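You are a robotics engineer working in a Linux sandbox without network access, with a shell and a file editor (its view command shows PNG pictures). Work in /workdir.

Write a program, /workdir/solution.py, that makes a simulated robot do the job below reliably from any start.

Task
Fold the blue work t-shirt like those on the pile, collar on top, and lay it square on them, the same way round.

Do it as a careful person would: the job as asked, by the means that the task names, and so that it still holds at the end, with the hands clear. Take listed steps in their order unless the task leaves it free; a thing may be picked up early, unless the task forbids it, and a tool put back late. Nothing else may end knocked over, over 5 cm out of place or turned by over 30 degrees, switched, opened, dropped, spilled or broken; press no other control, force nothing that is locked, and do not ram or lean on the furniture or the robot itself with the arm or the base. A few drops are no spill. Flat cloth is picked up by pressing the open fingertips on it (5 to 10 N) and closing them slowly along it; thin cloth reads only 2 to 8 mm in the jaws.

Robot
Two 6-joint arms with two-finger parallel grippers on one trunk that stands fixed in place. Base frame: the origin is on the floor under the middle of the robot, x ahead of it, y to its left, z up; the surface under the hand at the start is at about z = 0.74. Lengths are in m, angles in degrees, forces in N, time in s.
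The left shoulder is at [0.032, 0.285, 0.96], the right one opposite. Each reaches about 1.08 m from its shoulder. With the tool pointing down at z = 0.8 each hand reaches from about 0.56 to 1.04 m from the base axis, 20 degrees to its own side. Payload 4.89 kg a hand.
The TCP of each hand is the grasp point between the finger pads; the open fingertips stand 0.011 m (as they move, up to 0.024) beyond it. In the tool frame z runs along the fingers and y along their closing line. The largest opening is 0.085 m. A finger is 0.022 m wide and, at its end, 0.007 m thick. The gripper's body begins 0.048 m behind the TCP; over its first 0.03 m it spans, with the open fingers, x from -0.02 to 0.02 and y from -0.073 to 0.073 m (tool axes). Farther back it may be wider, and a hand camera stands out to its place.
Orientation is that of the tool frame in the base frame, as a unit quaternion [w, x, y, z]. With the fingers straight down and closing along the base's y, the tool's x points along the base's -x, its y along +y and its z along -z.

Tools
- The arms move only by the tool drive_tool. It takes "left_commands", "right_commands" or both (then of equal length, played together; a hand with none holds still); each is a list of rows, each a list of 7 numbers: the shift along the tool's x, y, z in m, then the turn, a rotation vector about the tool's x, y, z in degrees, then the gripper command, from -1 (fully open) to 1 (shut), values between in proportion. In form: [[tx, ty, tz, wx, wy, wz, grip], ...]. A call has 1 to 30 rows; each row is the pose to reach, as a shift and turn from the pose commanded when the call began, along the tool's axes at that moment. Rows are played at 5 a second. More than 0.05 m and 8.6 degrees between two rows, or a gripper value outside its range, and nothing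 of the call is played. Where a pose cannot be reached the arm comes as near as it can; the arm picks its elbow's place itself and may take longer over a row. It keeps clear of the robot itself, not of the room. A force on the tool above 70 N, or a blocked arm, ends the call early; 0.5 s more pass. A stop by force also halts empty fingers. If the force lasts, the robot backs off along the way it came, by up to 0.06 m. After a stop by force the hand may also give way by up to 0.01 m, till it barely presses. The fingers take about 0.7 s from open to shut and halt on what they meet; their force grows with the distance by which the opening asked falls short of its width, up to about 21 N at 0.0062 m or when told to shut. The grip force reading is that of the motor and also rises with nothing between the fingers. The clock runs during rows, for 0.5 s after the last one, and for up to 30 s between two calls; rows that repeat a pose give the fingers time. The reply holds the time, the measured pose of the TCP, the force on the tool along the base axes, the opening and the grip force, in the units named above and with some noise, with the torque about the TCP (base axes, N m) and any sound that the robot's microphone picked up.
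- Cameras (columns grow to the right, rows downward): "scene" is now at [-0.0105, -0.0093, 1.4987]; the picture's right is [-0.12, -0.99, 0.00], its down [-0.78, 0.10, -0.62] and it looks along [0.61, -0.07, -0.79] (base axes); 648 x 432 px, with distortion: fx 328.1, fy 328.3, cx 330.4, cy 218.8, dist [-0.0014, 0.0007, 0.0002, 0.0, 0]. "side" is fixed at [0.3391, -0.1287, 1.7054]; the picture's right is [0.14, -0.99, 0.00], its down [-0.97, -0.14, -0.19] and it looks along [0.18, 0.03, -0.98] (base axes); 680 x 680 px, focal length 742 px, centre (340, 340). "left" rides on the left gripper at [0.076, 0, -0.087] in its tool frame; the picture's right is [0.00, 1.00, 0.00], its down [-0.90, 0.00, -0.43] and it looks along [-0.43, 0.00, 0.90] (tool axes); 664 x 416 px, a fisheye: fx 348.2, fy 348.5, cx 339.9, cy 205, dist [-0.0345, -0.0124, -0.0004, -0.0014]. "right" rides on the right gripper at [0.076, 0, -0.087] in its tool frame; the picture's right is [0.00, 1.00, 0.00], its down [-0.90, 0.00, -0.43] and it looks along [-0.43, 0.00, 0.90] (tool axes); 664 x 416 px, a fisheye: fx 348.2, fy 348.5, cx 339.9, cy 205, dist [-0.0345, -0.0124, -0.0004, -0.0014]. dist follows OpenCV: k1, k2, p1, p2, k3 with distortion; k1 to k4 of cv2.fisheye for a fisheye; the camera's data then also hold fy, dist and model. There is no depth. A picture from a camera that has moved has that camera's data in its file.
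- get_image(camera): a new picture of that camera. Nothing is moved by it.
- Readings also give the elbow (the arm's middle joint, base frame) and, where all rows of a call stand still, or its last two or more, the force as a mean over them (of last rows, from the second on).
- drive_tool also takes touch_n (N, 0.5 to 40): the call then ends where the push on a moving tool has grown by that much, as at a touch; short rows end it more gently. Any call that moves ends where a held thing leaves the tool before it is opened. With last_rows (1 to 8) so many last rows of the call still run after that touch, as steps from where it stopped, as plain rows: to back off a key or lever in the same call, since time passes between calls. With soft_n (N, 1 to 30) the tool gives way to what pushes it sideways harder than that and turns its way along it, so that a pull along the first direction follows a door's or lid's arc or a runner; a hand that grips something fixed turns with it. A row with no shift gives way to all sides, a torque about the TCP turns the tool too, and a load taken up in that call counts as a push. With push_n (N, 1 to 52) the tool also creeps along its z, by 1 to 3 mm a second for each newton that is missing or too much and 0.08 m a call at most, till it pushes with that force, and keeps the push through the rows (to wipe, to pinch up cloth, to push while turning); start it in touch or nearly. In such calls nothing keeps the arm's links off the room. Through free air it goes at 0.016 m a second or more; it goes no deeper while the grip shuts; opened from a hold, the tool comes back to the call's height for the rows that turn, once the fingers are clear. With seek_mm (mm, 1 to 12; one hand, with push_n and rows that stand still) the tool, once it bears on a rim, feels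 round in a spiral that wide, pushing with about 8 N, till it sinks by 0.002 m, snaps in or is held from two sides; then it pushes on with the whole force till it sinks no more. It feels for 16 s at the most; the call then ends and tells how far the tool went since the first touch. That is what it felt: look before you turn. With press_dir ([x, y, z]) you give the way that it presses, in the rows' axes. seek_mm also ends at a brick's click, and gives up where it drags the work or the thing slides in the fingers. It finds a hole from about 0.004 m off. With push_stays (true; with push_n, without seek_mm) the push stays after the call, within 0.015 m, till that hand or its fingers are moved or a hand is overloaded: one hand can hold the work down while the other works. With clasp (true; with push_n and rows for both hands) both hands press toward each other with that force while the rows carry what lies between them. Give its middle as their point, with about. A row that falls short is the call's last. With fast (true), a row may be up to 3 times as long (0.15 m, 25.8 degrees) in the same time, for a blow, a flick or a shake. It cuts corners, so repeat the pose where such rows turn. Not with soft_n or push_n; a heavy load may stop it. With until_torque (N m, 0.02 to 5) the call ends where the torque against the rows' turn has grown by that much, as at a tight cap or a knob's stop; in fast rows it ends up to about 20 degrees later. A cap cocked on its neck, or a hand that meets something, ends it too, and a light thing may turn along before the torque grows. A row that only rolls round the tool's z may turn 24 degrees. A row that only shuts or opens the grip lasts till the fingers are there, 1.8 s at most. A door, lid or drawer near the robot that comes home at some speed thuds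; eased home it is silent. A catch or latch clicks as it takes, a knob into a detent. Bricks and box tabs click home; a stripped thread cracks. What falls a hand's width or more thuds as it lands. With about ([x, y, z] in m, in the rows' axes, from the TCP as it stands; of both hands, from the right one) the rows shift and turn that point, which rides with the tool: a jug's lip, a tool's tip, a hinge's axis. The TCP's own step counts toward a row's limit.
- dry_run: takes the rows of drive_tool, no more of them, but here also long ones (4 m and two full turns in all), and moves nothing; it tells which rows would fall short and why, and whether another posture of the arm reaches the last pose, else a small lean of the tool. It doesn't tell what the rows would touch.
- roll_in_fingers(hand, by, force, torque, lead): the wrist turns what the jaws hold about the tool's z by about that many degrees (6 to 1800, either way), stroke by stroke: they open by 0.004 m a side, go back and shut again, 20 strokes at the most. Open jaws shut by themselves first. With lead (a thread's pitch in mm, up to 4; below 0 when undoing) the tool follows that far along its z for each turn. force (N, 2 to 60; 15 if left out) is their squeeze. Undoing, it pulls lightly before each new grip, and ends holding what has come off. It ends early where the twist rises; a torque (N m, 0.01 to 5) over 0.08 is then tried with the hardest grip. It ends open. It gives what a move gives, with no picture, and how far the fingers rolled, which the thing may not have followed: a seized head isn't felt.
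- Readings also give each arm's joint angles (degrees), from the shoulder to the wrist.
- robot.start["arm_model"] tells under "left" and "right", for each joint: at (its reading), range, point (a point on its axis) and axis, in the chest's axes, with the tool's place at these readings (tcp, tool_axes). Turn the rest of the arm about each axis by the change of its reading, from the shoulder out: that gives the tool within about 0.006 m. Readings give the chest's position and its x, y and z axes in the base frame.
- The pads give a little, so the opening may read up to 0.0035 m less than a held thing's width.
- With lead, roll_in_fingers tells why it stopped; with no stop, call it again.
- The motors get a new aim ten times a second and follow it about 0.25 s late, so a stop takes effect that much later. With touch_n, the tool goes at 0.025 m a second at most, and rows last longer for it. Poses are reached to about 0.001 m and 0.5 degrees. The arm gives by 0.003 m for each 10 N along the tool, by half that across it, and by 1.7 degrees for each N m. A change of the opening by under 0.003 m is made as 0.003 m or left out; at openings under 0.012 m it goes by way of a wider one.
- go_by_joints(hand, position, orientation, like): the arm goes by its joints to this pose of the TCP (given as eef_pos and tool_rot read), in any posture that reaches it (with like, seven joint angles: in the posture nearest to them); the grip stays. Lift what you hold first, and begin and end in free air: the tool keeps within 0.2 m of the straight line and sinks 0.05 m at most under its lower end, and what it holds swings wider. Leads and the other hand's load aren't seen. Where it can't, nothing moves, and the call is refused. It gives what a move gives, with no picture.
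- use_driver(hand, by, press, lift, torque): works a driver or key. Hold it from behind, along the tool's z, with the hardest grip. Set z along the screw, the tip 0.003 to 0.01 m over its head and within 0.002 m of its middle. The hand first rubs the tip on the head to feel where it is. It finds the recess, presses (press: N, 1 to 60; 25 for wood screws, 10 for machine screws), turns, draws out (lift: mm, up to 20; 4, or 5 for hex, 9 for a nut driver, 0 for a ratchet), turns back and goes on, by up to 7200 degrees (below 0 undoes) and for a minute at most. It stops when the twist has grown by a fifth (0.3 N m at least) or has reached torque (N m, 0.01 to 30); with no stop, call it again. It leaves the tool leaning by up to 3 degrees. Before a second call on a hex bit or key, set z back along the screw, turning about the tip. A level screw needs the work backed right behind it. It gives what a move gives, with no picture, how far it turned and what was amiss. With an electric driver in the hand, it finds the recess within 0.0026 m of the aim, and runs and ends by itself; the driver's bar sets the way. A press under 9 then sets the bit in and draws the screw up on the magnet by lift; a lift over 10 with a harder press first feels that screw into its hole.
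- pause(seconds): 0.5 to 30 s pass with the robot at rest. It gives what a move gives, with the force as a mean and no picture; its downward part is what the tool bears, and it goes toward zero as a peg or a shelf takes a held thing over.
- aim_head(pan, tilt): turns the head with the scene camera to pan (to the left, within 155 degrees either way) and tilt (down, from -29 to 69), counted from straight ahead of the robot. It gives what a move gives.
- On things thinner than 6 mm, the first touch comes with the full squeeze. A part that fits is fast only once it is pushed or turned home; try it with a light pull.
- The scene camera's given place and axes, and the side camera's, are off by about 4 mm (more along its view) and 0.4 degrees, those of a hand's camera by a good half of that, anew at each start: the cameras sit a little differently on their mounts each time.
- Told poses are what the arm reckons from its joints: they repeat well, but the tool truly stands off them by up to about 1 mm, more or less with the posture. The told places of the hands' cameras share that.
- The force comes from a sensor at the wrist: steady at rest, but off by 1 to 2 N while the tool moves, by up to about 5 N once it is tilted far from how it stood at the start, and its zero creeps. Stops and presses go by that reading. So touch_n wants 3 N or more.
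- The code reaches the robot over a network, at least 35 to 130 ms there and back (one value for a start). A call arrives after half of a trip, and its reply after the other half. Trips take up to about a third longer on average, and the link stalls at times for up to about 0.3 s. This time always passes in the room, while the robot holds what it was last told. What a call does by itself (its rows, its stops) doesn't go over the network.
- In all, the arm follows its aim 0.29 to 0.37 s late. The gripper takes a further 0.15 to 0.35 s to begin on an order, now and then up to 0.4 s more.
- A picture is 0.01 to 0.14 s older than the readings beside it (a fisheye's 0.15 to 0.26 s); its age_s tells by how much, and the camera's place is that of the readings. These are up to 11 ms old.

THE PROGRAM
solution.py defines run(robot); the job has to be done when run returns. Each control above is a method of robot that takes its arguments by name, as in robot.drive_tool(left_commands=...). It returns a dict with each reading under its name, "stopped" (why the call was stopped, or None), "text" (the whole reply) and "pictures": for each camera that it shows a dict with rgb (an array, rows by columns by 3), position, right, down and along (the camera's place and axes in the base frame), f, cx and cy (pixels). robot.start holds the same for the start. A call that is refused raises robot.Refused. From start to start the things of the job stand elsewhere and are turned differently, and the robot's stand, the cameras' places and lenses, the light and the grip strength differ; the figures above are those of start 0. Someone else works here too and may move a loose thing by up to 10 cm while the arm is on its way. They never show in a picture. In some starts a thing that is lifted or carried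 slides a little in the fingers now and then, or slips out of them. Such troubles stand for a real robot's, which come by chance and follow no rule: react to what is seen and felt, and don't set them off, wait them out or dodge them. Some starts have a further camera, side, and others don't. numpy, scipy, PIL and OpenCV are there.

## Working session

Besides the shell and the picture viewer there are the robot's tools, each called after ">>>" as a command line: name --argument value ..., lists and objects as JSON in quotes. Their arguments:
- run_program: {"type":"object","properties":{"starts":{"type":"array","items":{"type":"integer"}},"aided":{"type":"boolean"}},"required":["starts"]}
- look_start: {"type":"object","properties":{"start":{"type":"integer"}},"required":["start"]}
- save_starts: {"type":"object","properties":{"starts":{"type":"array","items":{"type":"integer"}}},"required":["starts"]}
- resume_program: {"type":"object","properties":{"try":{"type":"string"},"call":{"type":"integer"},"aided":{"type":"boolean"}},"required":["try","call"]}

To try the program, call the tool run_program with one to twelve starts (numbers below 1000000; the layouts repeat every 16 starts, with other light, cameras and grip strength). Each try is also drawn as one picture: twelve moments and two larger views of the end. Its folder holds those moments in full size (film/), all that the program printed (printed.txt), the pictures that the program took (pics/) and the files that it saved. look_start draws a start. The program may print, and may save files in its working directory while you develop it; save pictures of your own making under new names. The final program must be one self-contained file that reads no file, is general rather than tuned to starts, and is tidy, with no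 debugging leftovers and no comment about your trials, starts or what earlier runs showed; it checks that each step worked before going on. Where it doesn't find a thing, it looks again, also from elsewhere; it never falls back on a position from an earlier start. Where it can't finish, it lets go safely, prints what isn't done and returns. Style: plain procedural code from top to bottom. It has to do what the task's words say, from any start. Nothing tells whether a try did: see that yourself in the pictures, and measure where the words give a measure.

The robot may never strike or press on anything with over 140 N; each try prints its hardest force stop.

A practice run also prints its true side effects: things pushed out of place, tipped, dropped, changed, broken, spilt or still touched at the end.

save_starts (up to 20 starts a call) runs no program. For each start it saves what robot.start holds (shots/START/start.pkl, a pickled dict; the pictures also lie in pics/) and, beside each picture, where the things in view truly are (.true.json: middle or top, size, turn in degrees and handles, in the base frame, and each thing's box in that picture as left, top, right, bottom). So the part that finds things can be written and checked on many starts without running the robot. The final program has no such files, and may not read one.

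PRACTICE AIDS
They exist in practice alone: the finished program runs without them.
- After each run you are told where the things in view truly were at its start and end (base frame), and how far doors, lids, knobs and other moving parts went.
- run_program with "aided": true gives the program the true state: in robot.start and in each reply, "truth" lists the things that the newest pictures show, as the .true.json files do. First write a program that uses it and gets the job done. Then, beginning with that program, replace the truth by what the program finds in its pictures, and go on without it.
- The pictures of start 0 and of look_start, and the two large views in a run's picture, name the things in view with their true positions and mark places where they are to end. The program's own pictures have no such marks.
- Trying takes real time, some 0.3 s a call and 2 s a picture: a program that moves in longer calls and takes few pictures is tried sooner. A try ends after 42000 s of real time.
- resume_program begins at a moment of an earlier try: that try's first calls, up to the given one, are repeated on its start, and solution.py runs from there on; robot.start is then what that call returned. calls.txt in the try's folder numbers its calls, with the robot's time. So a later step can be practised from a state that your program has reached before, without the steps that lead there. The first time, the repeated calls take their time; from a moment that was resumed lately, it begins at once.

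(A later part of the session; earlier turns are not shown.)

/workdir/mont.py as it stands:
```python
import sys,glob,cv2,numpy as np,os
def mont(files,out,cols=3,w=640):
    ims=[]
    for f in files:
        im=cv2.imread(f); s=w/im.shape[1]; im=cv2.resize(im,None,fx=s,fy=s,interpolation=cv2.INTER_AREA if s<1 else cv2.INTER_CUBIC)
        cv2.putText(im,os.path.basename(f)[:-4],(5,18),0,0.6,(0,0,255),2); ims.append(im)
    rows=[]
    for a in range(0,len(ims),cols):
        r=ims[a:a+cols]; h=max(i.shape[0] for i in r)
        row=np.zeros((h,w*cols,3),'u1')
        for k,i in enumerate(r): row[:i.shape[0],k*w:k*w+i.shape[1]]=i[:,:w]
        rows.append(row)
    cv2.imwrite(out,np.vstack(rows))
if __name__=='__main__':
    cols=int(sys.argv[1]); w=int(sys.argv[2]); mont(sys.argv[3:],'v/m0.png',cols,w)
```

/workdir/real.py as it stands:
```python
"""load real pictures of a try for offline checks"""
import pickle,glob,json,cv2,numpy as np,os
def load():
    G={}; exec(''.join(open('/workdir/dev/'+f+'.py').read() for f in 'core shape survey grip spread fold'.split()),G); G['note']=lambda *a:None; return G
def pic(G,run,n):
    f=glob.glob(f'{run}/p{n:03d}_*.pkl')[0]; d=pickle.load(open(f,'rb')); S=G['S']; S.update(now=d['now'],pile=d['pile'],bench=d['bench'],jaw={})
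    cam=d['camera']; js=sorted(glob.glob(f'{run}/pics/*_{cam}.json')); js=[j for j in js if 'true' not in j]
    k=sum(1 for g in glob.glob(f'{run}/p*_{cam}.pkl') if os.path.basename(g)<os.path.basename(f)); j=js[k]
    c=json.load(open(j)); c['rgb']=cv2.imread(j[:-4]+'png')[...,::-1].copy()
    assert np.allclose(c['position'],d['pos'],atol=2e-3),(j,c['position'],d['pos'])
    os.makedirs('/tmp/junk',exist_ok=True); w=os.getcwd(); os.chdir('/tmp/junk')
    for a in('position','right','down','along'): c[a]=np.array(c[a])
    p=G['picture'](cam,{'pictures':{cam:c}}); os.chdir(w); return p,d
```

```bash
cd /workdir && ls runs/017_start9 runs/017_start9/film | head -100; sed -n '/side/,$p' runs/017_start9/log.txt | cut -c1-260 | tail -120
```

```text
runs/017_start9:
calls.txt
d001_hem.png
d002_tip.png
d003_tip.png
d004_tip.png
d005_hem.png
d006_collar.png
d007_front.png
d008_flat.png
d009_pulled.png
d010_rolled.png
d011_strip.png
d012_chest.png
d013_head_chest.png
d014_side_chest.png
d015_packet.png
d016_head_over.png
d017_side_over.png
d018_left_over.png
d019_right_over.png
d020_head_down.png
d021_side_down.png
d022_onpile.png
d023_head_trouble.png
d024_side_trouble.png
film
film.png
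log.txt
p001_scene.pkl
p002_left.pkl
p003_right.pkl
p004_scene.pkl
p005_scene.pkl
p006_right.pkl
p007_scene.pkl
p008_left.pkl
p009_left.pkl
p010_scene.pkl
p011_scene.pkl
p012_right.pkl
p013_scene.pkl
p014_scene.pkl
p015_left.pkl
p016_right.pkl
p017_scene.pkl
p018_scene.pkl
p019_right.pkl
p020_scene.pkl
p021_scene.pkl
p022_left.pkl
p023_scene.pkl
p024_scene.pkl
p025_right.pkl
p026_scene.pkl
p027_scene.pkl
p028_left.pkl
p029_right.pkl
p030_scene.pkl
p031_scene.pkl
p032_right.pkl
p033_scene.pkl
p034_right.pkl
p035_left.pkl
p036_left.pkl
p037_right.pkl
p038_scene.pkl
p039_right.pkl
p040_left.pkl
p041_right.pkl
p042_left.pkl
p043_scene.pkl
p044_scene.pkl
p045_right.pkl
p046_left.pkl
p047_left.pkl
p048_right.pkl
p049_scene.pkl
p050_scene.pkl
p051_left.pkl
p052_right.pkl
p053_right.pkl
p054_left.pkl
p055_right.pkl
p056_scene.pkl
p057_left.pkl
p058_right.pkl
p059_scene.pkl
p060_right.pkl
p061_right.pkl
p062_right.pkl
p063_right.pkl
p064_scene.pkl
pics
printed.txt
solution.py

runs/017_start9/film:
00_0s.png
01_24s.png
   truth scene [[0.532, 0.278, 0.965], [0.489, 0.309, 1.244], [0.482, -0.248, 1.224], [0.523, -0.234, 0.929]] [0.505, -0.357, 1.28] 0.1 1.435
   pic 38 scene
hanging 0.48 0 0.666
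t=207.9 n=21 real=129 | l [0.916 0.417 0.804] F[-1.0, -2.1, 0.7] w=0.0027 | r [ 0.918 -0.25   0.805] F[-0.2, 3.0, 0.8] w=0.0031
t=209.0 n=2 real=30 | l [0.931 0.4   0.776] F[-0.7, 0.1, 0.5] w=0.0027 | r [ 0.931 -0.235  0.776] F[-0.2, 0.0, 0.9] w=0.0031
t=210.4 n=1 real=34 | l [0.931 0.4   0.777] F[-0.8, 0.5, 0.2] w=0.0456 | r [ 0.931 -0.234  0.776] F[0.0, 0.5, 0.1] w=0.0449
t=212.6 n=7 real=20 | l [0.707 0.499 1.009] F[-0.6, 0.4, 0.2] w=0.0853 | r [ 0.708 -0.089  1.01 ] F[-0.1, -0.2, 0.2] w=0.0847
   truth right [[0.581, 0.426, 0.742], [0.852, 0.398, 0.753], [0.742, -0.138, 0.748], [0.451, -0.102, 0.741]] [0.794, -0.256, 0.742] 0.77 0.763
   pic 39 right
   truth left [[0.581, 0.426, 0.742], [0.852, 0.398, 0.753], [0.742, -0.138, 0.748], [0.451, -0.102, 0.741]] [0.794, -0.256, 0.742] 0.77 0.763
   pic 40 left
side [0.801, -0.27, 88.496] guess [0.787, -0.28, 90.0] faults [0.591, 0.476, 0.429, -0.125] face False
t=216.3 n=9 real=2 | l [0.577 0.425 0.882] F[0.0, 0.4, 0.5] w=0.0452 | r [ 0.438 -0.08   0.881] F[0.2, 0.1, 0.0] w=0.0449
   truth right [[0.581, 0.426, 0.742], [0.852, 0.398, 0.753], [0.742, -0.138, 0.748], [0.451, -0.102, 0.741]] [0.794, -0.256, 0.742] 0.77 0.763
   pic 41 right
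   truth left [[0.581, 0.426, 0.742], [0.852, 0.398, 0.753], [0.742, -0.138, 0.748], [0.451, -0.102, 0.741]] [0.794, -0.256, 0.742] 0.77 0.763
   pic 42 left
target right [0.438, -0.08] [1.0, -0.026] 0.04 -> [0.458, -0.08] [0.997, 0.081]
target left [0.576, 0.425] [0.688, -0.725] 0.04 -> [0.586, 0.412] [0.705, -0.709]
t=218.2 n=5 real=13 | l [0.587 0.412 0.764] F[-1.7, 1.5, 7.1] w=0.0405 | r [ 0.458 -0.08   0.765] F[-1.4, 0.5, 8.2] w=0.0408
t=220.4 n=2 real=46 | l [0.587 0.412 0.766] F[-1.3, 0.2, 10.6] w=0.0041 | r [ 0.458 -0.08   0.766] F[-0.3, 1.7, 13.8] w=0.0048
t=222.4 n=7 real=34 | l [0.388 0.422 0.777] F[-1.0, 0.5, -0.5] w=0.0037 | r [ 0.259 -0.08   0.776] F[0.3, 0.2, -0.3] w=0.0037
   truth scene [[0.383, 0.428, 0.764], [0.649, 0.411, 0.754], [0.547, -0.119, 0.748], [0.251, -0.088, 0.746]] [0.601, -0.235, 0.742] 0.76 0.771
   pic 43 scene
far fold [0.764, 0.071] 90.778 fit [0.602, -0.265, 88.496] whole 0.178 0.45
t=227.5 n=15 real=49 | l [0.506 0.426 0.792] F[-0.8, 0.2, 0.0] w=0.0037 | r [ 0.649 -0.077  0.798] F[-0.6, 0.4, 0.1] w=0.0037
   truth scene [[0.502, 0.431, 0.779], [0.65, 0.411, 0.754], [0.548, -0.119, 0.747], [0.641, -0.084, 0.767]] [0.601, -0.235, 0.742] 0.51 0.789
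   pic 44 scene
near fold [0.5, 0.076] 92.222 more -0.01 -0.01
t=228.4 n=1 real=13 | l [0.496 0.424 0.779] F[-0.1, -0.1, 0.6] w=0.0037 | r [ 0.639 -0.076  0.783] F[0.1, -0.1, 0.8] w=0.0037
t=230.7 n=5 real=27 | l [0.496 0.424 0.819] F[-0.5, 0.6, -0.2] w=0.0296 | r [ 0.639 -0.076  0.823] F[-0.4, 0.2, -0.3] w=0.0303
t=233.1 n=9 real=2 | l [0.619 0.386 1.01 ] F[-0.5, 0.6, 0.4] w=0.0847 | r [ 0.626 -0.104  1.01 ] F[-0.3, 0.1, 0.0] w=0.0853
   truth right [[0.49, 0.433, 0.755], [0.65, 0.411, 0.754], [0.548, -0.119, 0.747], [0.633, -0.086, 0.755]] [0.601, -0.235, 0.742] 0.51 0.776
   pic 45 right
   truth left [[0.49, 0.433, 0.755], [0.65, 0.411, 0.754], [0.548, -0.119, 0.747], [0.633, -0.086, 0.755]] [0.601, -0.235, 0.742] 0.51 0.776
   pic 46 left
strip side 1 [(0.07, 0.134), (0.12, 0.133), (0.16, 0.13), (0.21, 0.132), (0.25, 0.132), (0.3, 0.133), (0.54, 0.144), (0.58, 0.145), (0.62, 0.142)]
strip side -1 [(0.07, -0.129), (0.12, -0.128), (0.16, -0.13), (0.21, -0.13), (0.25, -0.131), (0.3, -0.131), (0.53, -0.131), (0.57, -0.133), (0.6, -0.134)]
strip [0.628, -0.249, 91.27] length 0.678 width 0.267
t=236.8 n=10 real=2 | l [ 0.522 -0.223  0.885] F[-0.7, -0.1, 0.2] w=0.0449 | r [ 0.732 -0.229  0.881] F[-0.3, 0.1, 0.1] w=0.0452
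   truth left [[0.49, 0.433, 0.755], [0.65, 0.411, 0.754], [0.548, -0.119, 0.747], [0.633, -0.086, 0.755]] [0.601, -0.235, 0.742] 0.51 0.776
   pic 47 left
   truth right [[0.49, 0.433, 0.755], [0.65, 0.411, 0.754], [0.548, -0.119, 0.747], [0.633, -0.086, 0.755]] [0.601, -0.235, 0.742] 0.51 0.776
   pic 48 right
target left [0.523, -0.234] [-0.022, 1.0] 0 -> [0.523, -0.222] [-0.022, 1.0]
target right [0.731, -0.229] [-0.022, 1.0] 0 -> [0.731, -0.211] [-0.022, 1.0]
t=238.7 n=5 real=9 | l [ 0.524 -0.211  0.768] F[-0.5, 1.4, 7.5] w=0.036 | r [ 0.732 -0.211  0.766] F[-1.4, -0.7, 6.7] w=0.0367
t=240.9 n=5 real=28 | l [ 0.54  -0.209  0.769] F[-3.1, 0.5, 10.6] w=0.0031 | r [ 0.714 -0.212  0.767] F[2.0, -0.1, 10.7] w=0.0048
chest [0.627, -0.217] 0.173 pull 0.08 [np.float64(0.08), np.float64(0.1), np.float64(0.12000000000000001), np.float64(0.13999999999999999), np.float64(0.16), np.float64(0.18), np.float64(0.19999999999999998), np.float64(0.22), np.float64(0.24), np.float64(0.26
t=247.7 n=25 real=96 | l [0.524 0.305 0.805] F[-0.4, 0.0, 0.4] w=0.0027 | r [0.705 0.307 0.797] F[-0.3, -0.8, 0.6] w=0.0044
   truth scene [[0.521, 0.386, 0.766], [0.669, 0.361, 0.752], [0.556, 0.26, 0.764], [0.63, 0.135, 0.745]] [0.588, 0.295, 0.772] 0.25 0.804
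   pic 49 scene
waist fold 0.254 [0.295, 0.295, 0.295, 0.294, 0.294, 0.291, 0.289, 0.288, 0.289, 0.291, 0.287, 0.287, 0.286, 0.286, 0.286, 0.289, 0.288, 0.288, 0.291, 0.29, 0.292, 0.293, 0.293, 0.292, 0.295, 0.298, 0.301, 0.304, 0.309] more 0.1
   truth scene [[0.521, 0.386, 0.766], [0.669, 0.361, 0.752], [0.556, 0.26, 0.764], [0.63, 0.134, 0.745]] [0.588, 0.295, 0.771] 0.25 0.804
   pic 50 scene
t=249.9 n=6 real=35 | l [0.527 0.405 0.776] F[-0.2, -3.8, 11.5] w=0.0024 | r [0.689 0.399 0.773] F[1.4, -5.1, 17.9] w=0.0044
t=252.2 n=5 real=35 | l [0.509 0.404 0.81 ] F[-0.7, 0.3, -0.4] w=0.0357 | r [0.707 0.4   0.801] F[1.4, 0.3, 1.2] w=0.0354
t=255.7 n=13 real=22 | l [0.509 0.404 0.81 ] F[-0.8, 0.4, 0.1] w=0.0357 | r [ 0.416 -0.398  1.049] F[-0.1, 0.2, 0.3] w=0.0452
t=259.5 n=16 real=2 | l [0.618 0.17  1.12 ] F[-0.4, 1.2, 0.5] w=0.0847 | r [ 0.416 -0.398  1.049] F[-0.3, 0.4, 0.0] w=0.0452
   truth left [[0.523, 0.469, 0.754], [0.66, 0.456, 0.746], [0.557, 0.349, 0.764], [0.639, 0.229, 0.745]] [0.592, 0.397, 0.762] 0.25 0.812
   pic 51 left
packet [0.629, 0.325, 94.722] [0.617, 0.26, 91.27] length 0.331 width 0.277
t=261.1 n=4 real=1 | l [0.618 0.17  1.12 ] F[-0.5, 1.4, 0.5] w=0.0847 | r [ 0.445 -0.52   1.14 ] F[-0.3, 0.4, 0.2] w=0.0853
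   truth right [[0.523, 0.469, 0.754], [0.66, 0.456, 0.746], [0.557, 0.349, 0.764], [0.639, 0.229, 0.745]] [0.592, 0.397, 0.762] 0.25 0.812
   pic 52 right
pile seen [0.613, -0.566, -14.657] 0.268 [([0.607, -0.564, 0.769], -14.0), ([0.622, -0.558, 0.749], -17.0)]
t=264.7 n=10 real=2 | l [0.618 0.17  1.12 ] F[-0.8, 0.5, 0.0] w=0.0847 | r [ 0.565 -0.75   0.824] F[0.1, 0.3, 0.5] w=0.0802
t=267.9 n=13 real=4 | l [0.618 0.169 1.12 ] F[-0.4, 0.7, -0.2] w=0.0847 | r [ 0.624 -0.56   0.758] F[-0.1, -1.5, 0.2] w=0.0802
t=269.6 n=5 real=1 | l [0.618 0.169 1.119] F[-0.2, 0.5, -0.1] w=0.0847 | r [ 0.628 -0.599  0.912] F[-0.3, 0.2, -0.2] w=0.0802
t=272.0 n=9 real=1 | l [0.618 0.169 1.12 ] F[-0.7, 0.4, -0.4] w=0.0847 | r [ 0.442 -0.42   1.14 ] F[0.0, -0.1, 0.4] w=0.0853
   truth right [[0.523, 0.469, 0.754], [0.66, 0.456, 0.746], [0.557, 0.349, 0.764], [0.639, 0.229, 0.745]] [0.592, 0.397, 0.762] 0.25 0.812
   pic 53 right
pile seen [0.613, -0.409, 5.467] 0.261 [([0.605, -0.407, 0.769], 6.0), ([0.621, -0.402, 0.749], 3.0)]
t=276.1 n=11 real=2 | l [0.534 0.158 0.884] F[-0.2, 0.4, 0.2] w=0.0449 | r [0.75  0.17  0.884] F[-0.5, 0.0, 0.3] w=0.0452
   truth left [[0.523, 0.469, 0.754], [0.66, 0.456, 0.746], [0.557, 0.349, 0.764], [0.639, 0.229, 0.745]] [0.592, 0.397, 0.762] 0.25 0.812
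   pic 54 left
   truth right [[0.523, 0.469, 0.754], [0.66, 0.456, 0.746], [0.557, 0.349, 0.764], [0.639, 0.229, 0.745]] [0.592, 0.397, 0.762] 0.25 0.812
   pic 55 right
target left [0.535, 0.151] [-0.082, 0.997] 0 -> [0.533, 0.174] [-0.082, 0.997]
target right [0.75, 0.169] [-0.082, 0.997] 0 -> [0.748, 0.193] [-0.082, 0.997]
t=278.2 n=5 real=19 | l [0.536 0.178 0.771] F[0.5, 0.8, 11.9] w=0.0411 | r [0.748 0.19  0.771] F[-1.1, 0.5, 9.3] w=0.0405
t=279.9 n=5 real=28 | l [0.552 0.18  0.773] F[-2.7, 2.1, 23.1] w=0.0068 | r [0.731 0.187 0.771] F[2.9, 0.0, 11.4] w=0.0048
waist grip [0.635, 0.263] 5.002 0.179 {'left': 89.5409685113093, 'right': -90.30601421198844} 0.308
t=287.5 n=30 real=92 | l [ 0.668 -0.072  1.144] F[-0.7, 0.6, -0.9] w=0.0048 | r [ 0.785 -0.218  1.147] F[-0.1, 0.0, -0.5] w=0.0024
t=291.4 n=12 real=42 | l [ 0.767 -0.287  1.144] F[-0.7, 0.3, -0.9] w=0.0048 | r [ 0.798 -0.486  1.154] F[0.0, -0.1, -0.4] w=0.0024
   truth scene [[0.815, -0.258, 0.799], [0.756, -0.532, 0.794], [0.801, -0.474, 0.829], [0.765, -0.366, 0.907]] [0.856, -0.302, 0.847] 0.11 1.148
   pic 56 scene
   truth left [[0.815, -0.258, 0.8], [0.757, -0.533, 0.794], [0.802, -0.474, 0.829], [0.765, -0.366, 0.907]] [0.856, -0.302, 0.847] 0.11 1.148
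   pic 57 left
   truth right [[0.815, -0.258, 0.8], [0.757, -0.533, 0.794], [0.802, -0.474, 0.829], [0.765, -0.366, 0.907]] [0.856, -0.302, 0.847] 0.11 1.148
   pic 58 right
t=298.7 n=20 real=71 | l [ 0.465 -0.333  0.816] F[1.8, 1.3, 3.1] w=0.0048 | r [ 0.482 -0.518  0.813] F[0.8, 0.2, 1.0] w=0.0024
   truth scene [[0.765, -0.248, 0.769], [0.74, -0.537, 0.773], [0.785, -0.489, 0.78], [0.668, -0.376, 0.784]] [0.767, -0.299, 0.788] 0.3 0.832
   pic 59 scene
t=301.7 n=5 real=31 | l [ 0.462 -0.313  0.855] F[-0.4, 0.4, -0.2] w=0.0394 | r [ 0.484 -0.539  0.853] F[0.1, 0.0, -0.3] w=0.0405
t=305.1 n=13 real=7 | l [0.421 0.62  1.047] F[-0.9, 0.3, -0.4] w=0.0449 | r [ 0.484 -0.539  0.853] F[0.4, 0.0, 0.0] w=0.0405
t=309.1 n=17 real=3 | l [0.422 0.62  1.047] F[-1.0, 0.5, 0.1] w=0.0449 | r [ 0.443 -0.426  1.14 ] F[-0.1, 0.0, -0.1] w=0.0853
   truth right [[0.765, -0.248, 0.769], [0.74, -0.537, 0.773], [0.785, -0.489, 0.779], [0.668, -0.376, 0.784]] [0.767, -0.299, 0.787] 0.3 0.83
   pic 60 right
t=311.9 n=10 real=2 | l [0.422 0.62  1.047] F[-0.5, 0.7, -0.2] w=0.0449 | r [ 0.596 -0.215  0.827] F[-1.1, 0.8, 0.0] w=0.0799
t=315.7 n=13 real=70 | l [0.422 0.62  1.047] F[-0.7, 0.4, 0.0] w=0.0449 | r [ 0.653 -0.41   0.765] F[-2.6, 8.2, 11.9] w=0.0823
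   >> stopped in row 3 (right hand): the held thing left the tool; the commanded pose is now the measured one
t=316.8 n=5 real=21 | l [0.422 0.62  1.047] F[-0.1, 0.8, 0.1] w=0.0449 | r [ 0.661 -0.381  0.817] F[-0.9, 0.3, -0.8] w=0.0792
t=318.1 n=3 real=1 | l [0.422 0.62  1.047] F[-0.4, 0.5, 0.2] w=0.0449 | r [ 0.663 -0.372  0.916] F[-1.2, 0.3, -0.6] w=0.0792
t=320.7 n=10 real=2 | l [0.422 0.62  1.047] F[-0.3, 0.6, -0.4] w=0.0449 | r [ 0.45  -0.523  1.141] F[-0.3, 0.0, -0.1] w=0.0853
   truth right [[0.807, -0.457, 0.767], [0.699, -0.726, 0.771], [0.758, -0.692, 0.778], [0.679, -0.549, 0.784]] [0.796, -0.506, 0.785] 0.3 0.829
   pic 61 right
pile seen [0.615, -0.563, -12.308] 0.236 [([0.609, -0.56, 0.769], -11.0), ([0.626, -0.556, 0.749], -12.0)]
t=322.0 n=3 real=1 | l [0.422 0.62  1.047] F[-0.4, 0.5, -0.1] w=0.0449 | r [ 0.449 -0.527  1.14 ] F[0.0, 0.4, 0.1] w=0.0853
   truth right [[0.807, -0.457, 0.767], [0.699, -0.726, 0.771], [0.758, -0.692, 0.778], [0.679, -0.549, 0.784]] [0.796, -0.506, 0.785] 0.3 0.829
   pic 62 right
pile seen [0.616, -0.562, -11.601] 0.231 [([0.609, -0.56, 0.769], -11.0), ([0.626, -0.556, 0.749], -12.0)]
t=323.4 n=3 real=1 | l [0.422 0.62  1.047] F[-0.7, 0.7, -0.4] w=0.0449 | r [ 0.45  -0.528  1.14 ] F[-0.3, 0.4, 0.1] w=0.0853
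   truth right [[0.807, -0.457, 0.767], [0.699, -0.726, 0.771], [0.758, -0.692, 0.778], [0.679, -0.549, 0.784]] [0.796, -0.506, 0.785] 0.3 0.829
   pic 63 right
pile seen [0.616, -0.561, -11.966] 0.231 [([0.609, -0.56, 0.769], -11.0), ([0.626, -0.556, 0.749], -12.0)]
TROUBLE the pile cannot be made out
   truth scene [[0.807, -0.457, 0.767], [0.699, -0.726, 0.771], [0.758, -0.692, 0.778], [0.679, -0.549, 0.784]] [0.796, -0.506, 0.785] 0.3 0.829
   pic 64 scene
t=326.9 n=3 real=1 | l [0.42 0.62 1.05] F[-0.4, 0.1, -0.3] w=0.0449 | r [ 0.42  -0.399  1.05 ] F[0.1, -0.1, 0.4] w=0.0452
```

View /workdir/start0/pics/000_side.png

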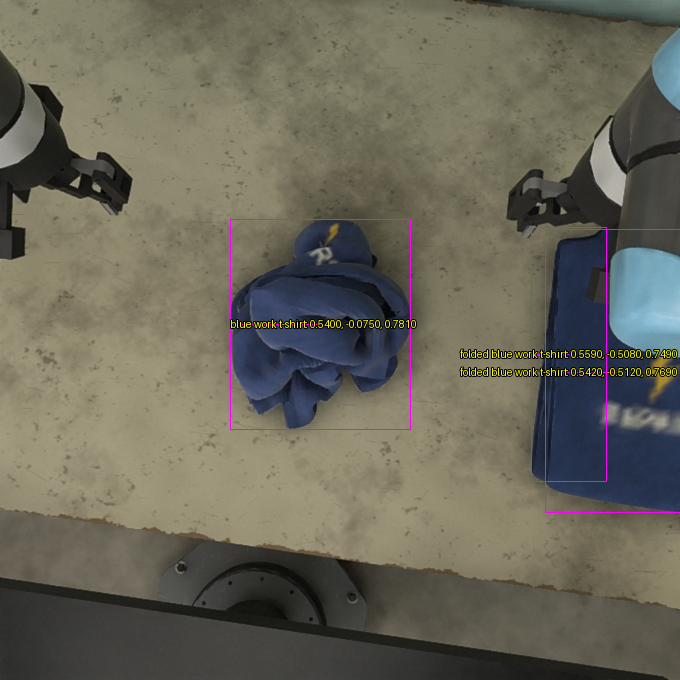

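```bash
cd /workdir && C=3 W=640 SZ=0.4 python3 crop.py 017 9:39 9:45 9:46 9:47 9:51 9:60
```

```text
(no output)
```

View /workdir/v/m0.png

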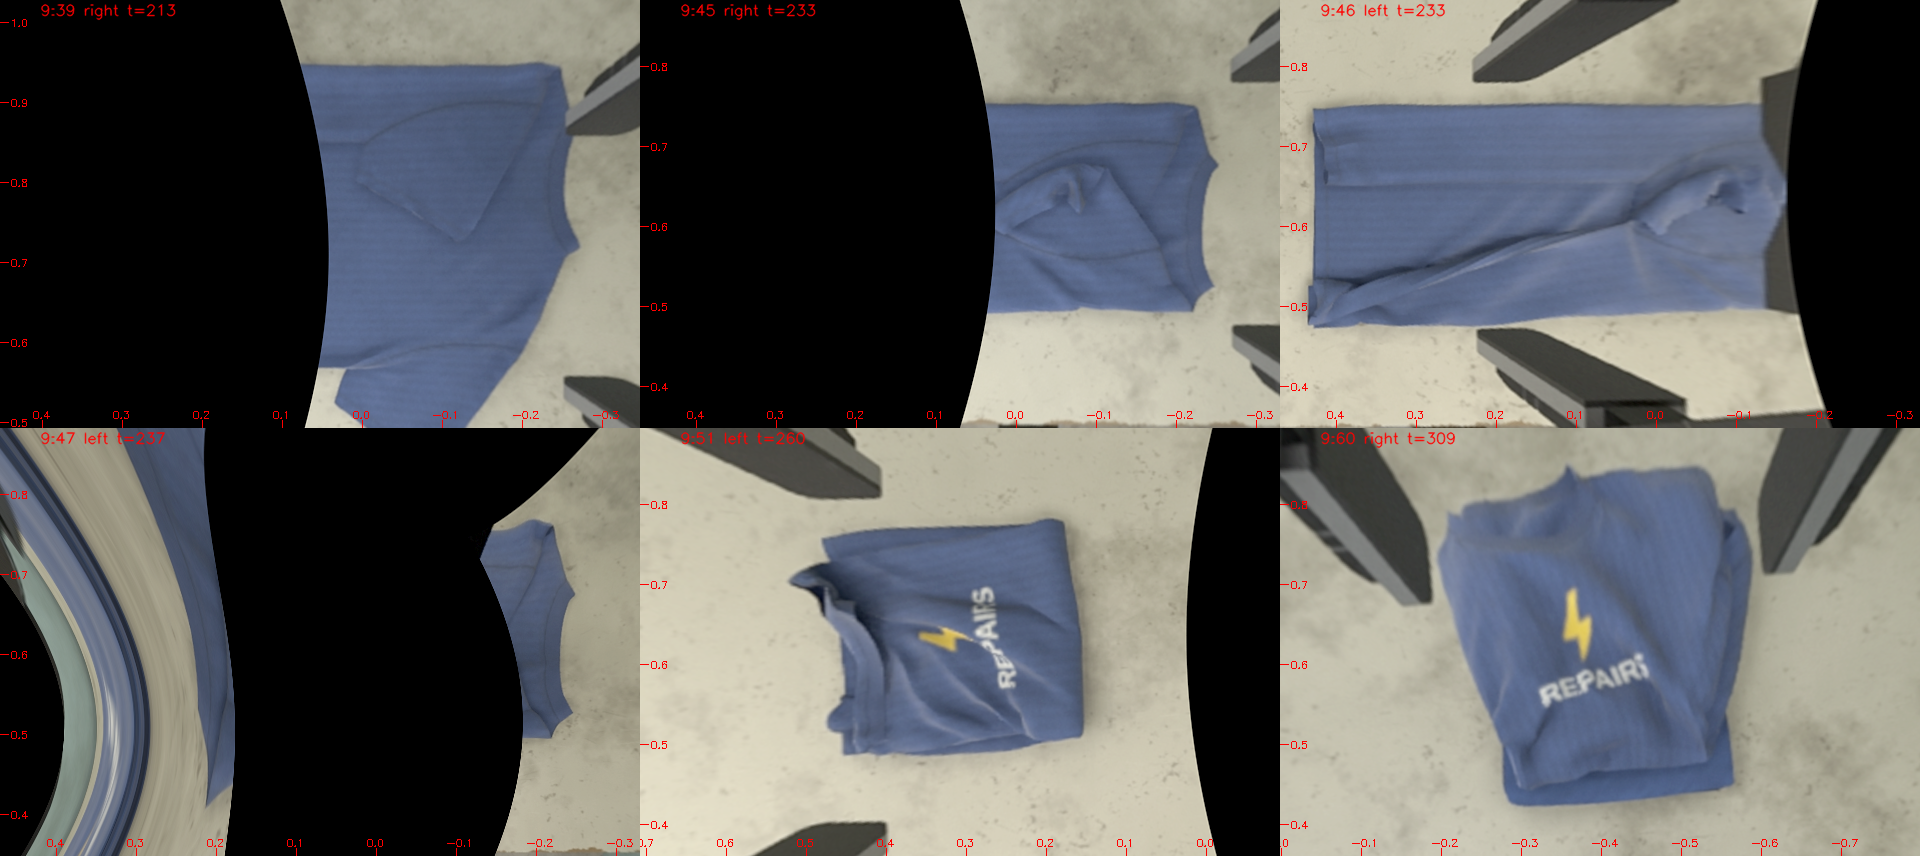

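```bash
cd /workdir && sed -n '/^strip \[/,$p' runs/017_start14/log.txt | grep -v "^   pic" | cut -c1-220 | head -70; ls runs/017_start14 | grep "^d0"; python3 mont.py 3 640 runs/017_start14/*head_over.png runs/017_start14/*left_over.png runs/017_start14/*right_over.png runs/017_start9/*head_over.png runs/017_start9/*left_over.png runs/017_start9/*right_over.png runs/017_start14/*onpile.png runs/017_start9/*onpile.png runs/017_start9/*head_chest.png
```

```text
strip [0.61, -0.264, 91.125] length 0.666 width 0.27
t=213.0 n=11 real=3 | l [ 0.504 -0.237  0.884] F[0.3, -0.7, 1.0] w=0.0451 | r [ 0.713 -0.244  0.882] F[0.2, -0.3, -0.3] w=0.0451
   truth left [[0.436, 0.416, 0.75], [0.623, 0.377, 0.76], [0.605, -0.071, 0.747], [0.614, -0.099, 0.764]] [0.593, -0.24, 0.742] 0.5 0.778
   truth right [[0.436, 0.416, 0.75], [0.623, 0.377, 0.76], [0.605, -0.071, 0.747], [0.614, -0.099, 0.764]] [0.593, -0.24, 0.742] 0.5 0.778
target left [0.505, -0.248] [-0.02, 1.0] 0 -> [0.505, -0.217] [-0.02, 1.0]
target right [0.713, -0.244] [-0.02, 1.0] 0 -> [0.713, -0.202] [-0.02, 1.0]
t=215.0 n=5 real=17 | l [ 0.505 -0.206  0.767] F[-1.3, -0.6, 4.6] w=0.036 | r [ 0.713 -0.201  0.766] F[-0.9, -0.7, 6.4] w=0.0364
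t=216.7 n=5 real=38 | l [ 0.522 -0.204  0.768] F[-2.4, 0.8, 9.7] w=0.004 | r [ 0.697 -0.203  0.767] F[3.3, 0.1, 11.4] w=0.0065
chest [0.61, -0.21] 0.175 pull 0.04 [np.float64(0.04), np.float64(0.06), np.float64(0.08), np.float64(0.1), np.float64(0.12000000000000001), np.float64(0.13999999999999999), np.float64(0.16), np.float64(0.18), np.float64
t=223.7 n=24 real=143 | l [0.509 0.308 0.802] F[0.9, -0.5, 1.0] w=0.004 | r [0.687 0.312 0.796] F[0.4, -0.5, 0.9] w=0.006
   truth scene [[0.425, 0.393, 0.744], [0.616, 0.363, 0.756], [0.596, 0.272, 0.758], [0.626, 0.252, 0.752]] [0.579, 0.284, 0.778] 0.23 0.816
waist fold 0.272 [0.311, 0.311, 0.31, 0.309, 0.309, 0.308, 0.308, 0.305, 0.303, 0.306, 0.305, 0.305, 0.304, 0.304, 0.306, 0.306, 0.308, 0.308, 0.31, 0.31, 0.309, 0.312, 0.311, 0.313, 0.313, 0.315, 0.315, 0.317, 0.32, 0.3
   truth scene [[0.425, 0.393, 0.744], [0.616, 0.363, 0.756], [0.596, 0.272, 0.758], [0.626, 0.252, 0.752]] [0.579, 0.284, 0.778] 0.23 0.816
t=226.7 n=6 real=59 | l [0.51  0.407 0.775] F[1.1, -3.9, 11.3] w=0.004 | r [0.675 0.405 0.773] F[1.2, -5.1, 14.9] w=0.0053
t=229.9 n=5 real=49 | l [0.493 0.406 0.81 ] F[0.4, -0.5, 1.4] w=0.036 | r [0.693 0.408 0.802] F[1.9, -1.2, -0.7] w=0.0352
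t=233.2 n=13 real=31 | l [0.493 0.406 0.81 ] F[0.5, 0.2, 1.2] w=0.036 | r [ 0.422 -0.401  1.048] F[0.0, 0.5, 0.1] w=0.0451
t=237.2 n=16 real=13 | l [0.6   0.194 1.119] F[0.1, 0.2, 1.5] w=0.0852 | r [ 0.422 -0.401  1.048] F[-0.3, -0.5, -0.2] w=0.0451
   truth left [[0.423, 0.487, 0.745], [0.621, 0.458, 0.761], [0.601, 0.37, 0.758], [0.629, 0.347, 0.752]] [0.589, 0.385, 0.766] 0.23 0.817
packet [0.595, 0.342, 90.035] [0.6, 0.285, 91.125] length 0.289 width 0.283
t=239.3 n=6 real=1 | l [0.6   0.194 1.119] F[0.4, 0.3, 1.5] w=0.0852 | r [ 0.566 -0.634  1.14 ] F[-0.8, -0.2, -0.7] w=0.0852
   truth right [[0.423, 0.487, 0.745], [0.621, 0.458, 0.761], [0.601, 0.37, 0.758], [0.629, 0.347, 0.752]] [0.589, 0.385, 0.766] 0.23 0.817
pile seen [0.735, -0.584, 16.227] 0.269 [([0.727, -0.581, 0.769], 17.0), ([0.739, -0.572, 0.749], 14.0)]
t=243.6 n=10 real=2 | l [0.601 0.194 1.12 ] F[0.6, -0.4, 0.7] w=0.0852 | r [ 0.788 -0.764  0.823] F[-0.3, -0.3, 0.5] w=0.08
t=247.1 n=14 real=4 | l [0.601 0.194 1.12 ] F[0.2, -0.5, 1.2] w=0.0852 | r [ 0.792 -0.537  0.759] F[-0.1, -1.7, -0.3] w=0.0804
t=248.8 n=5 real=1 | l [0.601 0.194 1.12 ] F[0.9, -0.1, 1.5] w=0.0852 | r [ 0.807 -0.573  0.913] F[0.0, 0.4, -1.1] w=0.08
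t=251.3 n=9 real=1 | l [0.601 0.194 1.12 ] F[0.4, -0.1, 1.1] w=0.0852 | r [ 0.578 -0.456  1.14 ] F[-0.2, -0.2, 0.3] w=0.0852
   truth right [[0.423, 0.487, 0.745], [0.621, 0.458, 0.761], [0.601, 0.37, 0.758], [0.629, 0.347, 0.752]] [0.589, 0.385, 0.766] 0.23 0.817
pile seen [0.711, -0.408, 29.118] 0.264 [([0.703, -0.404, 0.769], 30.0), ([0.712, -0.409, 0.749], 27.0)]
t=255.0 n=11 real=2 | l [0.486 0.205 0.884] F[-0.4, -0.8, 0.9] w=0.0451 | r [0.701 0.198 0.882] F[0.4, 0.1, 0.0] w=0.0451
   truth left [[0.423, 0.487, 0.745], [0.621, 0.458, 0.761], [0.601, 0.37, 0.758], [0.629, 0.347, 0.752]] [0.589, 0.385, 0.766] 0.23 0.817
   truth right [[0.423, 0.487, 0.745], [0.621, 0.458, 0.761], [0.601, 0.37, 0.758], [0.629, 0.347, 0.752]] [0.589, 0.385, 0.766] 0.23 0.817
target left [0.487, 0.197] [-0.001, 1.0] 0 -> [0.487, 0.218] [-0.001, 1.0]
target right [0.703, 0.197] [-0.001, 1.0] 0 -> [0.703, 0.225] [-0.001, 1.0]
t=257.0 n=5 real=13 | l [0.488 0.222 0.771] F[0.6, -0.1, 13.5] w=0.0408 | r [0.704 0.222 0.772] F[-0.5, -0.8, 10.8] w=0.0404
t=259.5 n=5 real=49 | l [0.508 0.222 0.772] F[-0.4, -0.2, 21.9] w=0.0036 | r [0.685 0.22  0.774] F[0.9, 0.3, 15.5] w=0.0065
waist grip [0.596, 0.301] 2.164 0.177 {'left': 87.76275618518798, 'right': 87.64549923487004} 0.265
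t=266.7 n=30 real=87 | l [ 0.699 -0.087  1.1  ] F[-0.4, 0.0, 0.2] w=0.0036 | r [ 0.835 -0.212  1.102] F[0.3, 0.8, -0.8] w=0.0056
t=269.4 n=10 real=37 | l [ 0.79  -0.24   1.104] F[0.2, -0.2, -0.1] w=0.0032 | r [ 0.89  -0.412  1.11 ] F[-0.2, 0.2, -1.1] w=0.0056
   truth scene [[0.784, -0.208, 0.757], [0.872, -0.395, 0.783], [0.897, -0.354, 0.907], [0.873, -0.288, 0.863]] [0.873, -0.285, 0.798] 0.12 1.106
   truth left [[0.784, -0.208, 0.757], [0.872, -0.396, 0.783], [0.896, -0.354, 0.907], [0.872, -0.288, 0.863]] [0.873, -0.285, 0.798] 0.12 1.106
   truth right [[0.784, -0.208, 0.757], [0.872, -0.395, 0.783], [0.896, -0.354, 0.907], [0.873, -0.287, 0.863]] [0.873, -0.285, 0.798] 0.12 1.106
t=275.7 n=18 real=61 | l [ 0.563 -0.383  0.815] F[1.9, 1.3, 4.1] w=0.0032 | r [ 0.651 -0.542  0.817] F[3.9, 1.2, 4.7] w=0.0056
   truth scene [[0.765, -0.209, 0.758], [0.858, -0.424, 0.795], [0.809, -0.402, 0.81], [0.821, -0.315, 0.784]] [0.869, -0.303, 0.752] 0.28 0.829
t=278.8 n=5 real=33 | l [ 0.553 -0.366  0.853] F[0.4, 0.2, 0.8] w=0.0404 | r [ 0.66  -0.561  0.855] F[-0.1, -0.7, -0.7] w=0.0404
t=283.1 n=14 real=8 | l [0.424 0.62  1.053] F[0.2, -0.5, 0.4] w=0.0451 | r [ 0.66  -0.56   0.855] F[-0.2, 0.3, -0.6] w=0.0404
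t=285.6 n=6 real=1 | l [0.424 0.62  1.053] F[0.3, 0.3, 1.2] w=0.0451 | r [ 0.562 -0.49   1.14 ] F[-0.2, -0.3, -0.7] w=0.0852
   truth right [[0.765, -0.21, 0.758], [0.859, -0.424, 0.792], [0.81, -0.402, 0.809], [0.82, -0.316, 0.784]] [0.867, -0.304, 0.751] 0.28 0.829
t=288.5 n=10 real=2 | l [0.424 0.62  1.053] F[0.1, -0.2, 1.4] w=0.0451 | r [ 0.617 -0.238  0.826] F[-1.2, -1.3, -0.4] w=0.0804
t=292.4 n=13 real=54 | l [0.424 0.62  1.053] F[0.0, -0.2, 1.4] w=0.0451 | r [ 0.69  -0.43   0.765] F[-4.5, 5.3, 7.3] w=0.0816
   >> stopped in row 3 (right hand): the held thing left the tool; the commanded pose is now the measured one
t=293.6 n=5 real=18 | l [0.424 0.62  1.053] F[0.9, 0.1, 1.6] w=0.0451 | r [ 0.681 -0.4    0.809] F[-2.5, -1.7, -1.2] w=0.0792
t=295.0 n=3 real=1 | l [0.424 0.62  1.053] F[0.1, -0.5, 1.1] w=0.0451 | r [ 0.678 -0.392  0.916] F[-1.9, -0.4, -0.5] w=0.0792
t=297.7 n=10 real=2 | l [0.424 0.62  1.053] F[0.7, -0.6, 1.3] w=0.0451 | r [ 0.572 -0.631  1.14 ] F[-0.3, -0.1, -0.5] w=0.0852
   truth right [[0.821, -0.391, 0.758], [0.902, -0.61, 0.79], [0.855, -0.585, 0.808], [0.87, -0.499, 0.783]] [0.92, -0.489, 0.75] 0.28 0.829
pile seen [0.755, -0.589, 23.038] 0.288 [([0.746, -0.581, 0.769], 26.0), ([0.753, -0.57, 0.749], 23.0)]
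t=300.4 n=5 real=2 | l [0.419 0.62  1.049] F[0.5, 0.4, 1.7] w=0.0451 | r [ 0.421 -0.401  1.05 ] F[-0.1, -0.5, -0.4] w=0.0451
   truth scene [[0.821, -0.391, 0.758], [0.902, -0.61, 0.79], [0.855, -0.585, 0.808], [0.87, -0.499, 0.783]] [0.92, -0.489, 0.75] 0.28 0.829
d001_tip.png
d002_tip.png
d003_tip.png
d004_tip.png
d005_hem.png
d006_collar.png
d007_flat.png
d008_pulled.png
d009_rolled.png
d010_strip.png
d011_chest.png
d012_head_chest.png
d013_side_chest.png
d014_packet.png
d015_head_over.png
d016_side_over.png
d017_left_over.png
d018_right_over.png
d019_head_down.png
d020_side_down.png
d021_onpile.png
d022_head_end.png
d023_side_end.png
```

View /workdir/v/m0.png

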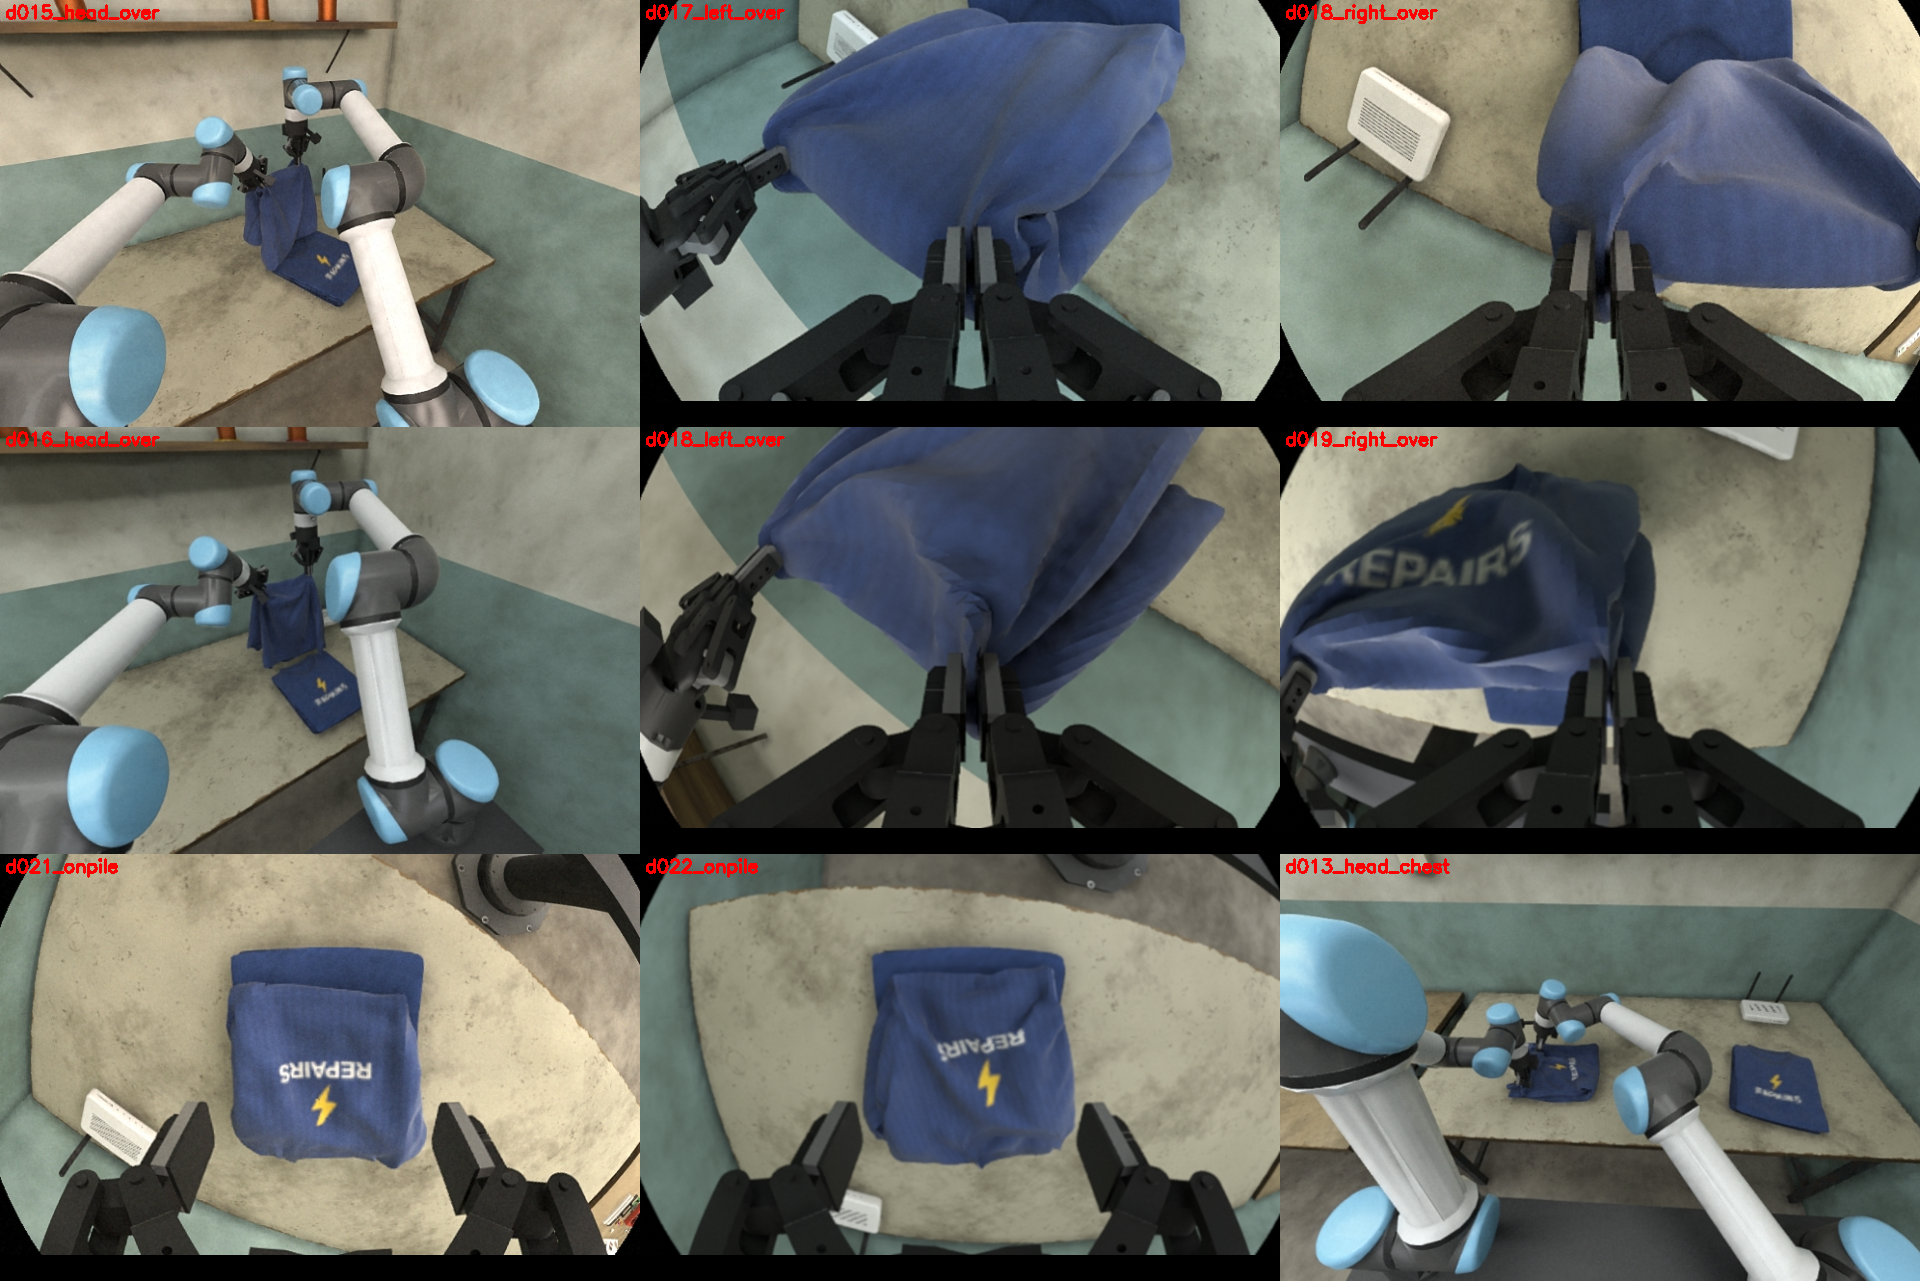

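```bash
cd /workdir && awk '{print substr($0,1,110)}' runs/017_start9/calls.txt | sed -n '120,175p'; grep -n "bench" runs/017_start9/log.txt; cat sim/r4.py | head -60
```

```text
120 207.9 s drive_tool
121 209.0 s drive_tool
122 210.4 s drive_tool
123 212.6 s drive_tool
124 212.7 s get_image
125 212.7 s get_image
126 216.3 s drive_tool
127 216.3 s get_image
128 216.4 s get_image
129 218.2 s drive_tool
130 220.4 s drive_tool
131 222.4 s drive_tool
132 223.7 s aim_head
133 223.7 s get_image
134 227.5 s drive_tool
135 227.5 s get_image
136 228.4 s drive_tool
137 230.7 s drive_tool
138 233.1 s drive_tool
139 233.2 s get_image
140 233.2 s get_image
141 236.8 s drive_tool
142 236.8 s get_image
143 236.9 s get_image
144 238.7 s drive_tool
145 240.9 s drive_tool
146 247.7 s drive_tool
147 247.7 s get_image
148 247.9 s get_image
149 248.0 s get_image
150 249.9 s drive_tool
151 252.2 s drive_tool
152 255.7 s drive_tool
153 259.5 s drive_tool
154 259.5 s get_image
155 261.1 s drive_tool
156 261.2 s get_image
157 264.7 s drive_tool
158 267.9 s drive_tool
159 269.6 s drive_tool
160 272.0 s drive_tool
161 272.1 s get_image
162 276.1 s drive_tool
163 276.1 s get_image
164 276.2 s get_image
165 278.2 s drive_tool
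166 279.9 s drive_tool
167 287.5 s drive_tool
168 291.4 s drive_tool
169 292.9 s aim_head
170 292.9 s get_image
171 293.0 s get_image
172 293.1 s get_image
173 293.2 s get_image
174 298.7 s drive_tool
175 299.8 s aim_head
17:pile [0.607, -0.568, -16.39] bench {'front': 0.355, 'back': 1.153, 'left': 0.739, 'right': -0.992}
from bot import *
import traceback
def one(seed):
    G,b,S=prepare(seed); t0=time.time()
    def spread():
        G['withdraw'](G['HANDS']); top=max(G['left_end'](S['pile'])+0.06,min(-0.28,S['bench']['left']-0.7))
        c=b.c; a,d=c.U[:,0].copy(),c.U[:,1]; z=np.full(len(a),T+0.0013); h=0.14
        for s in (1,-1):
            m=s*a>h; z[m]+=0.003+0.003*(s<0)*np.clip((np.abs(c.U[m,0])-0.17)/0.04,0,1); a[m]=s*2*h-a[m]
        x=G['strip_x'](); c.X[:,0]=x+a; c.X[:,1]=top+d; c.X[:,2]=z; c.V[:]=0; c.still=0; b.idle(1); S['shirt']=np.array([x,top+0.3]); return [np.array([x,top,90.])]
    G['spread_out']=spread; G['fold_near_side']=lambda f:f
    if len(sys.argv)>1 and '=' in sys.argv[1]: hook(G,'pile_in_reach',before=lambda *a:S.update(eval(sys.argv[1].replace('=',':'))))
    for n in ('inspect_packet',): hook(G,n,after=lambda r,*a,n=n:b.snap(n,size=0.6,px=250))
    try: G['run'](b)
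    except Exception: b.warn.insert(0,traceback.format_exc()[-400:])
    tr=[l for l in open('log.txt') if l.startswith(('TROUBLE','pile goal','variant'))]
    b.snap('end',b.pile[:2],0.6,250); b.film+=b.film[-1:]; return b.film[:2],f'{seed} t={b.t:.0f} real={time.time()-t0:.0f} {score(b)} home {(b.pile-b.home).round(3)} {b.warn[:2]} {tr[1:]} {S["way"],S["chest"]}'
batch(one,[int(a) for a in sys.argv[1:] if '=' not in a],-8)
```

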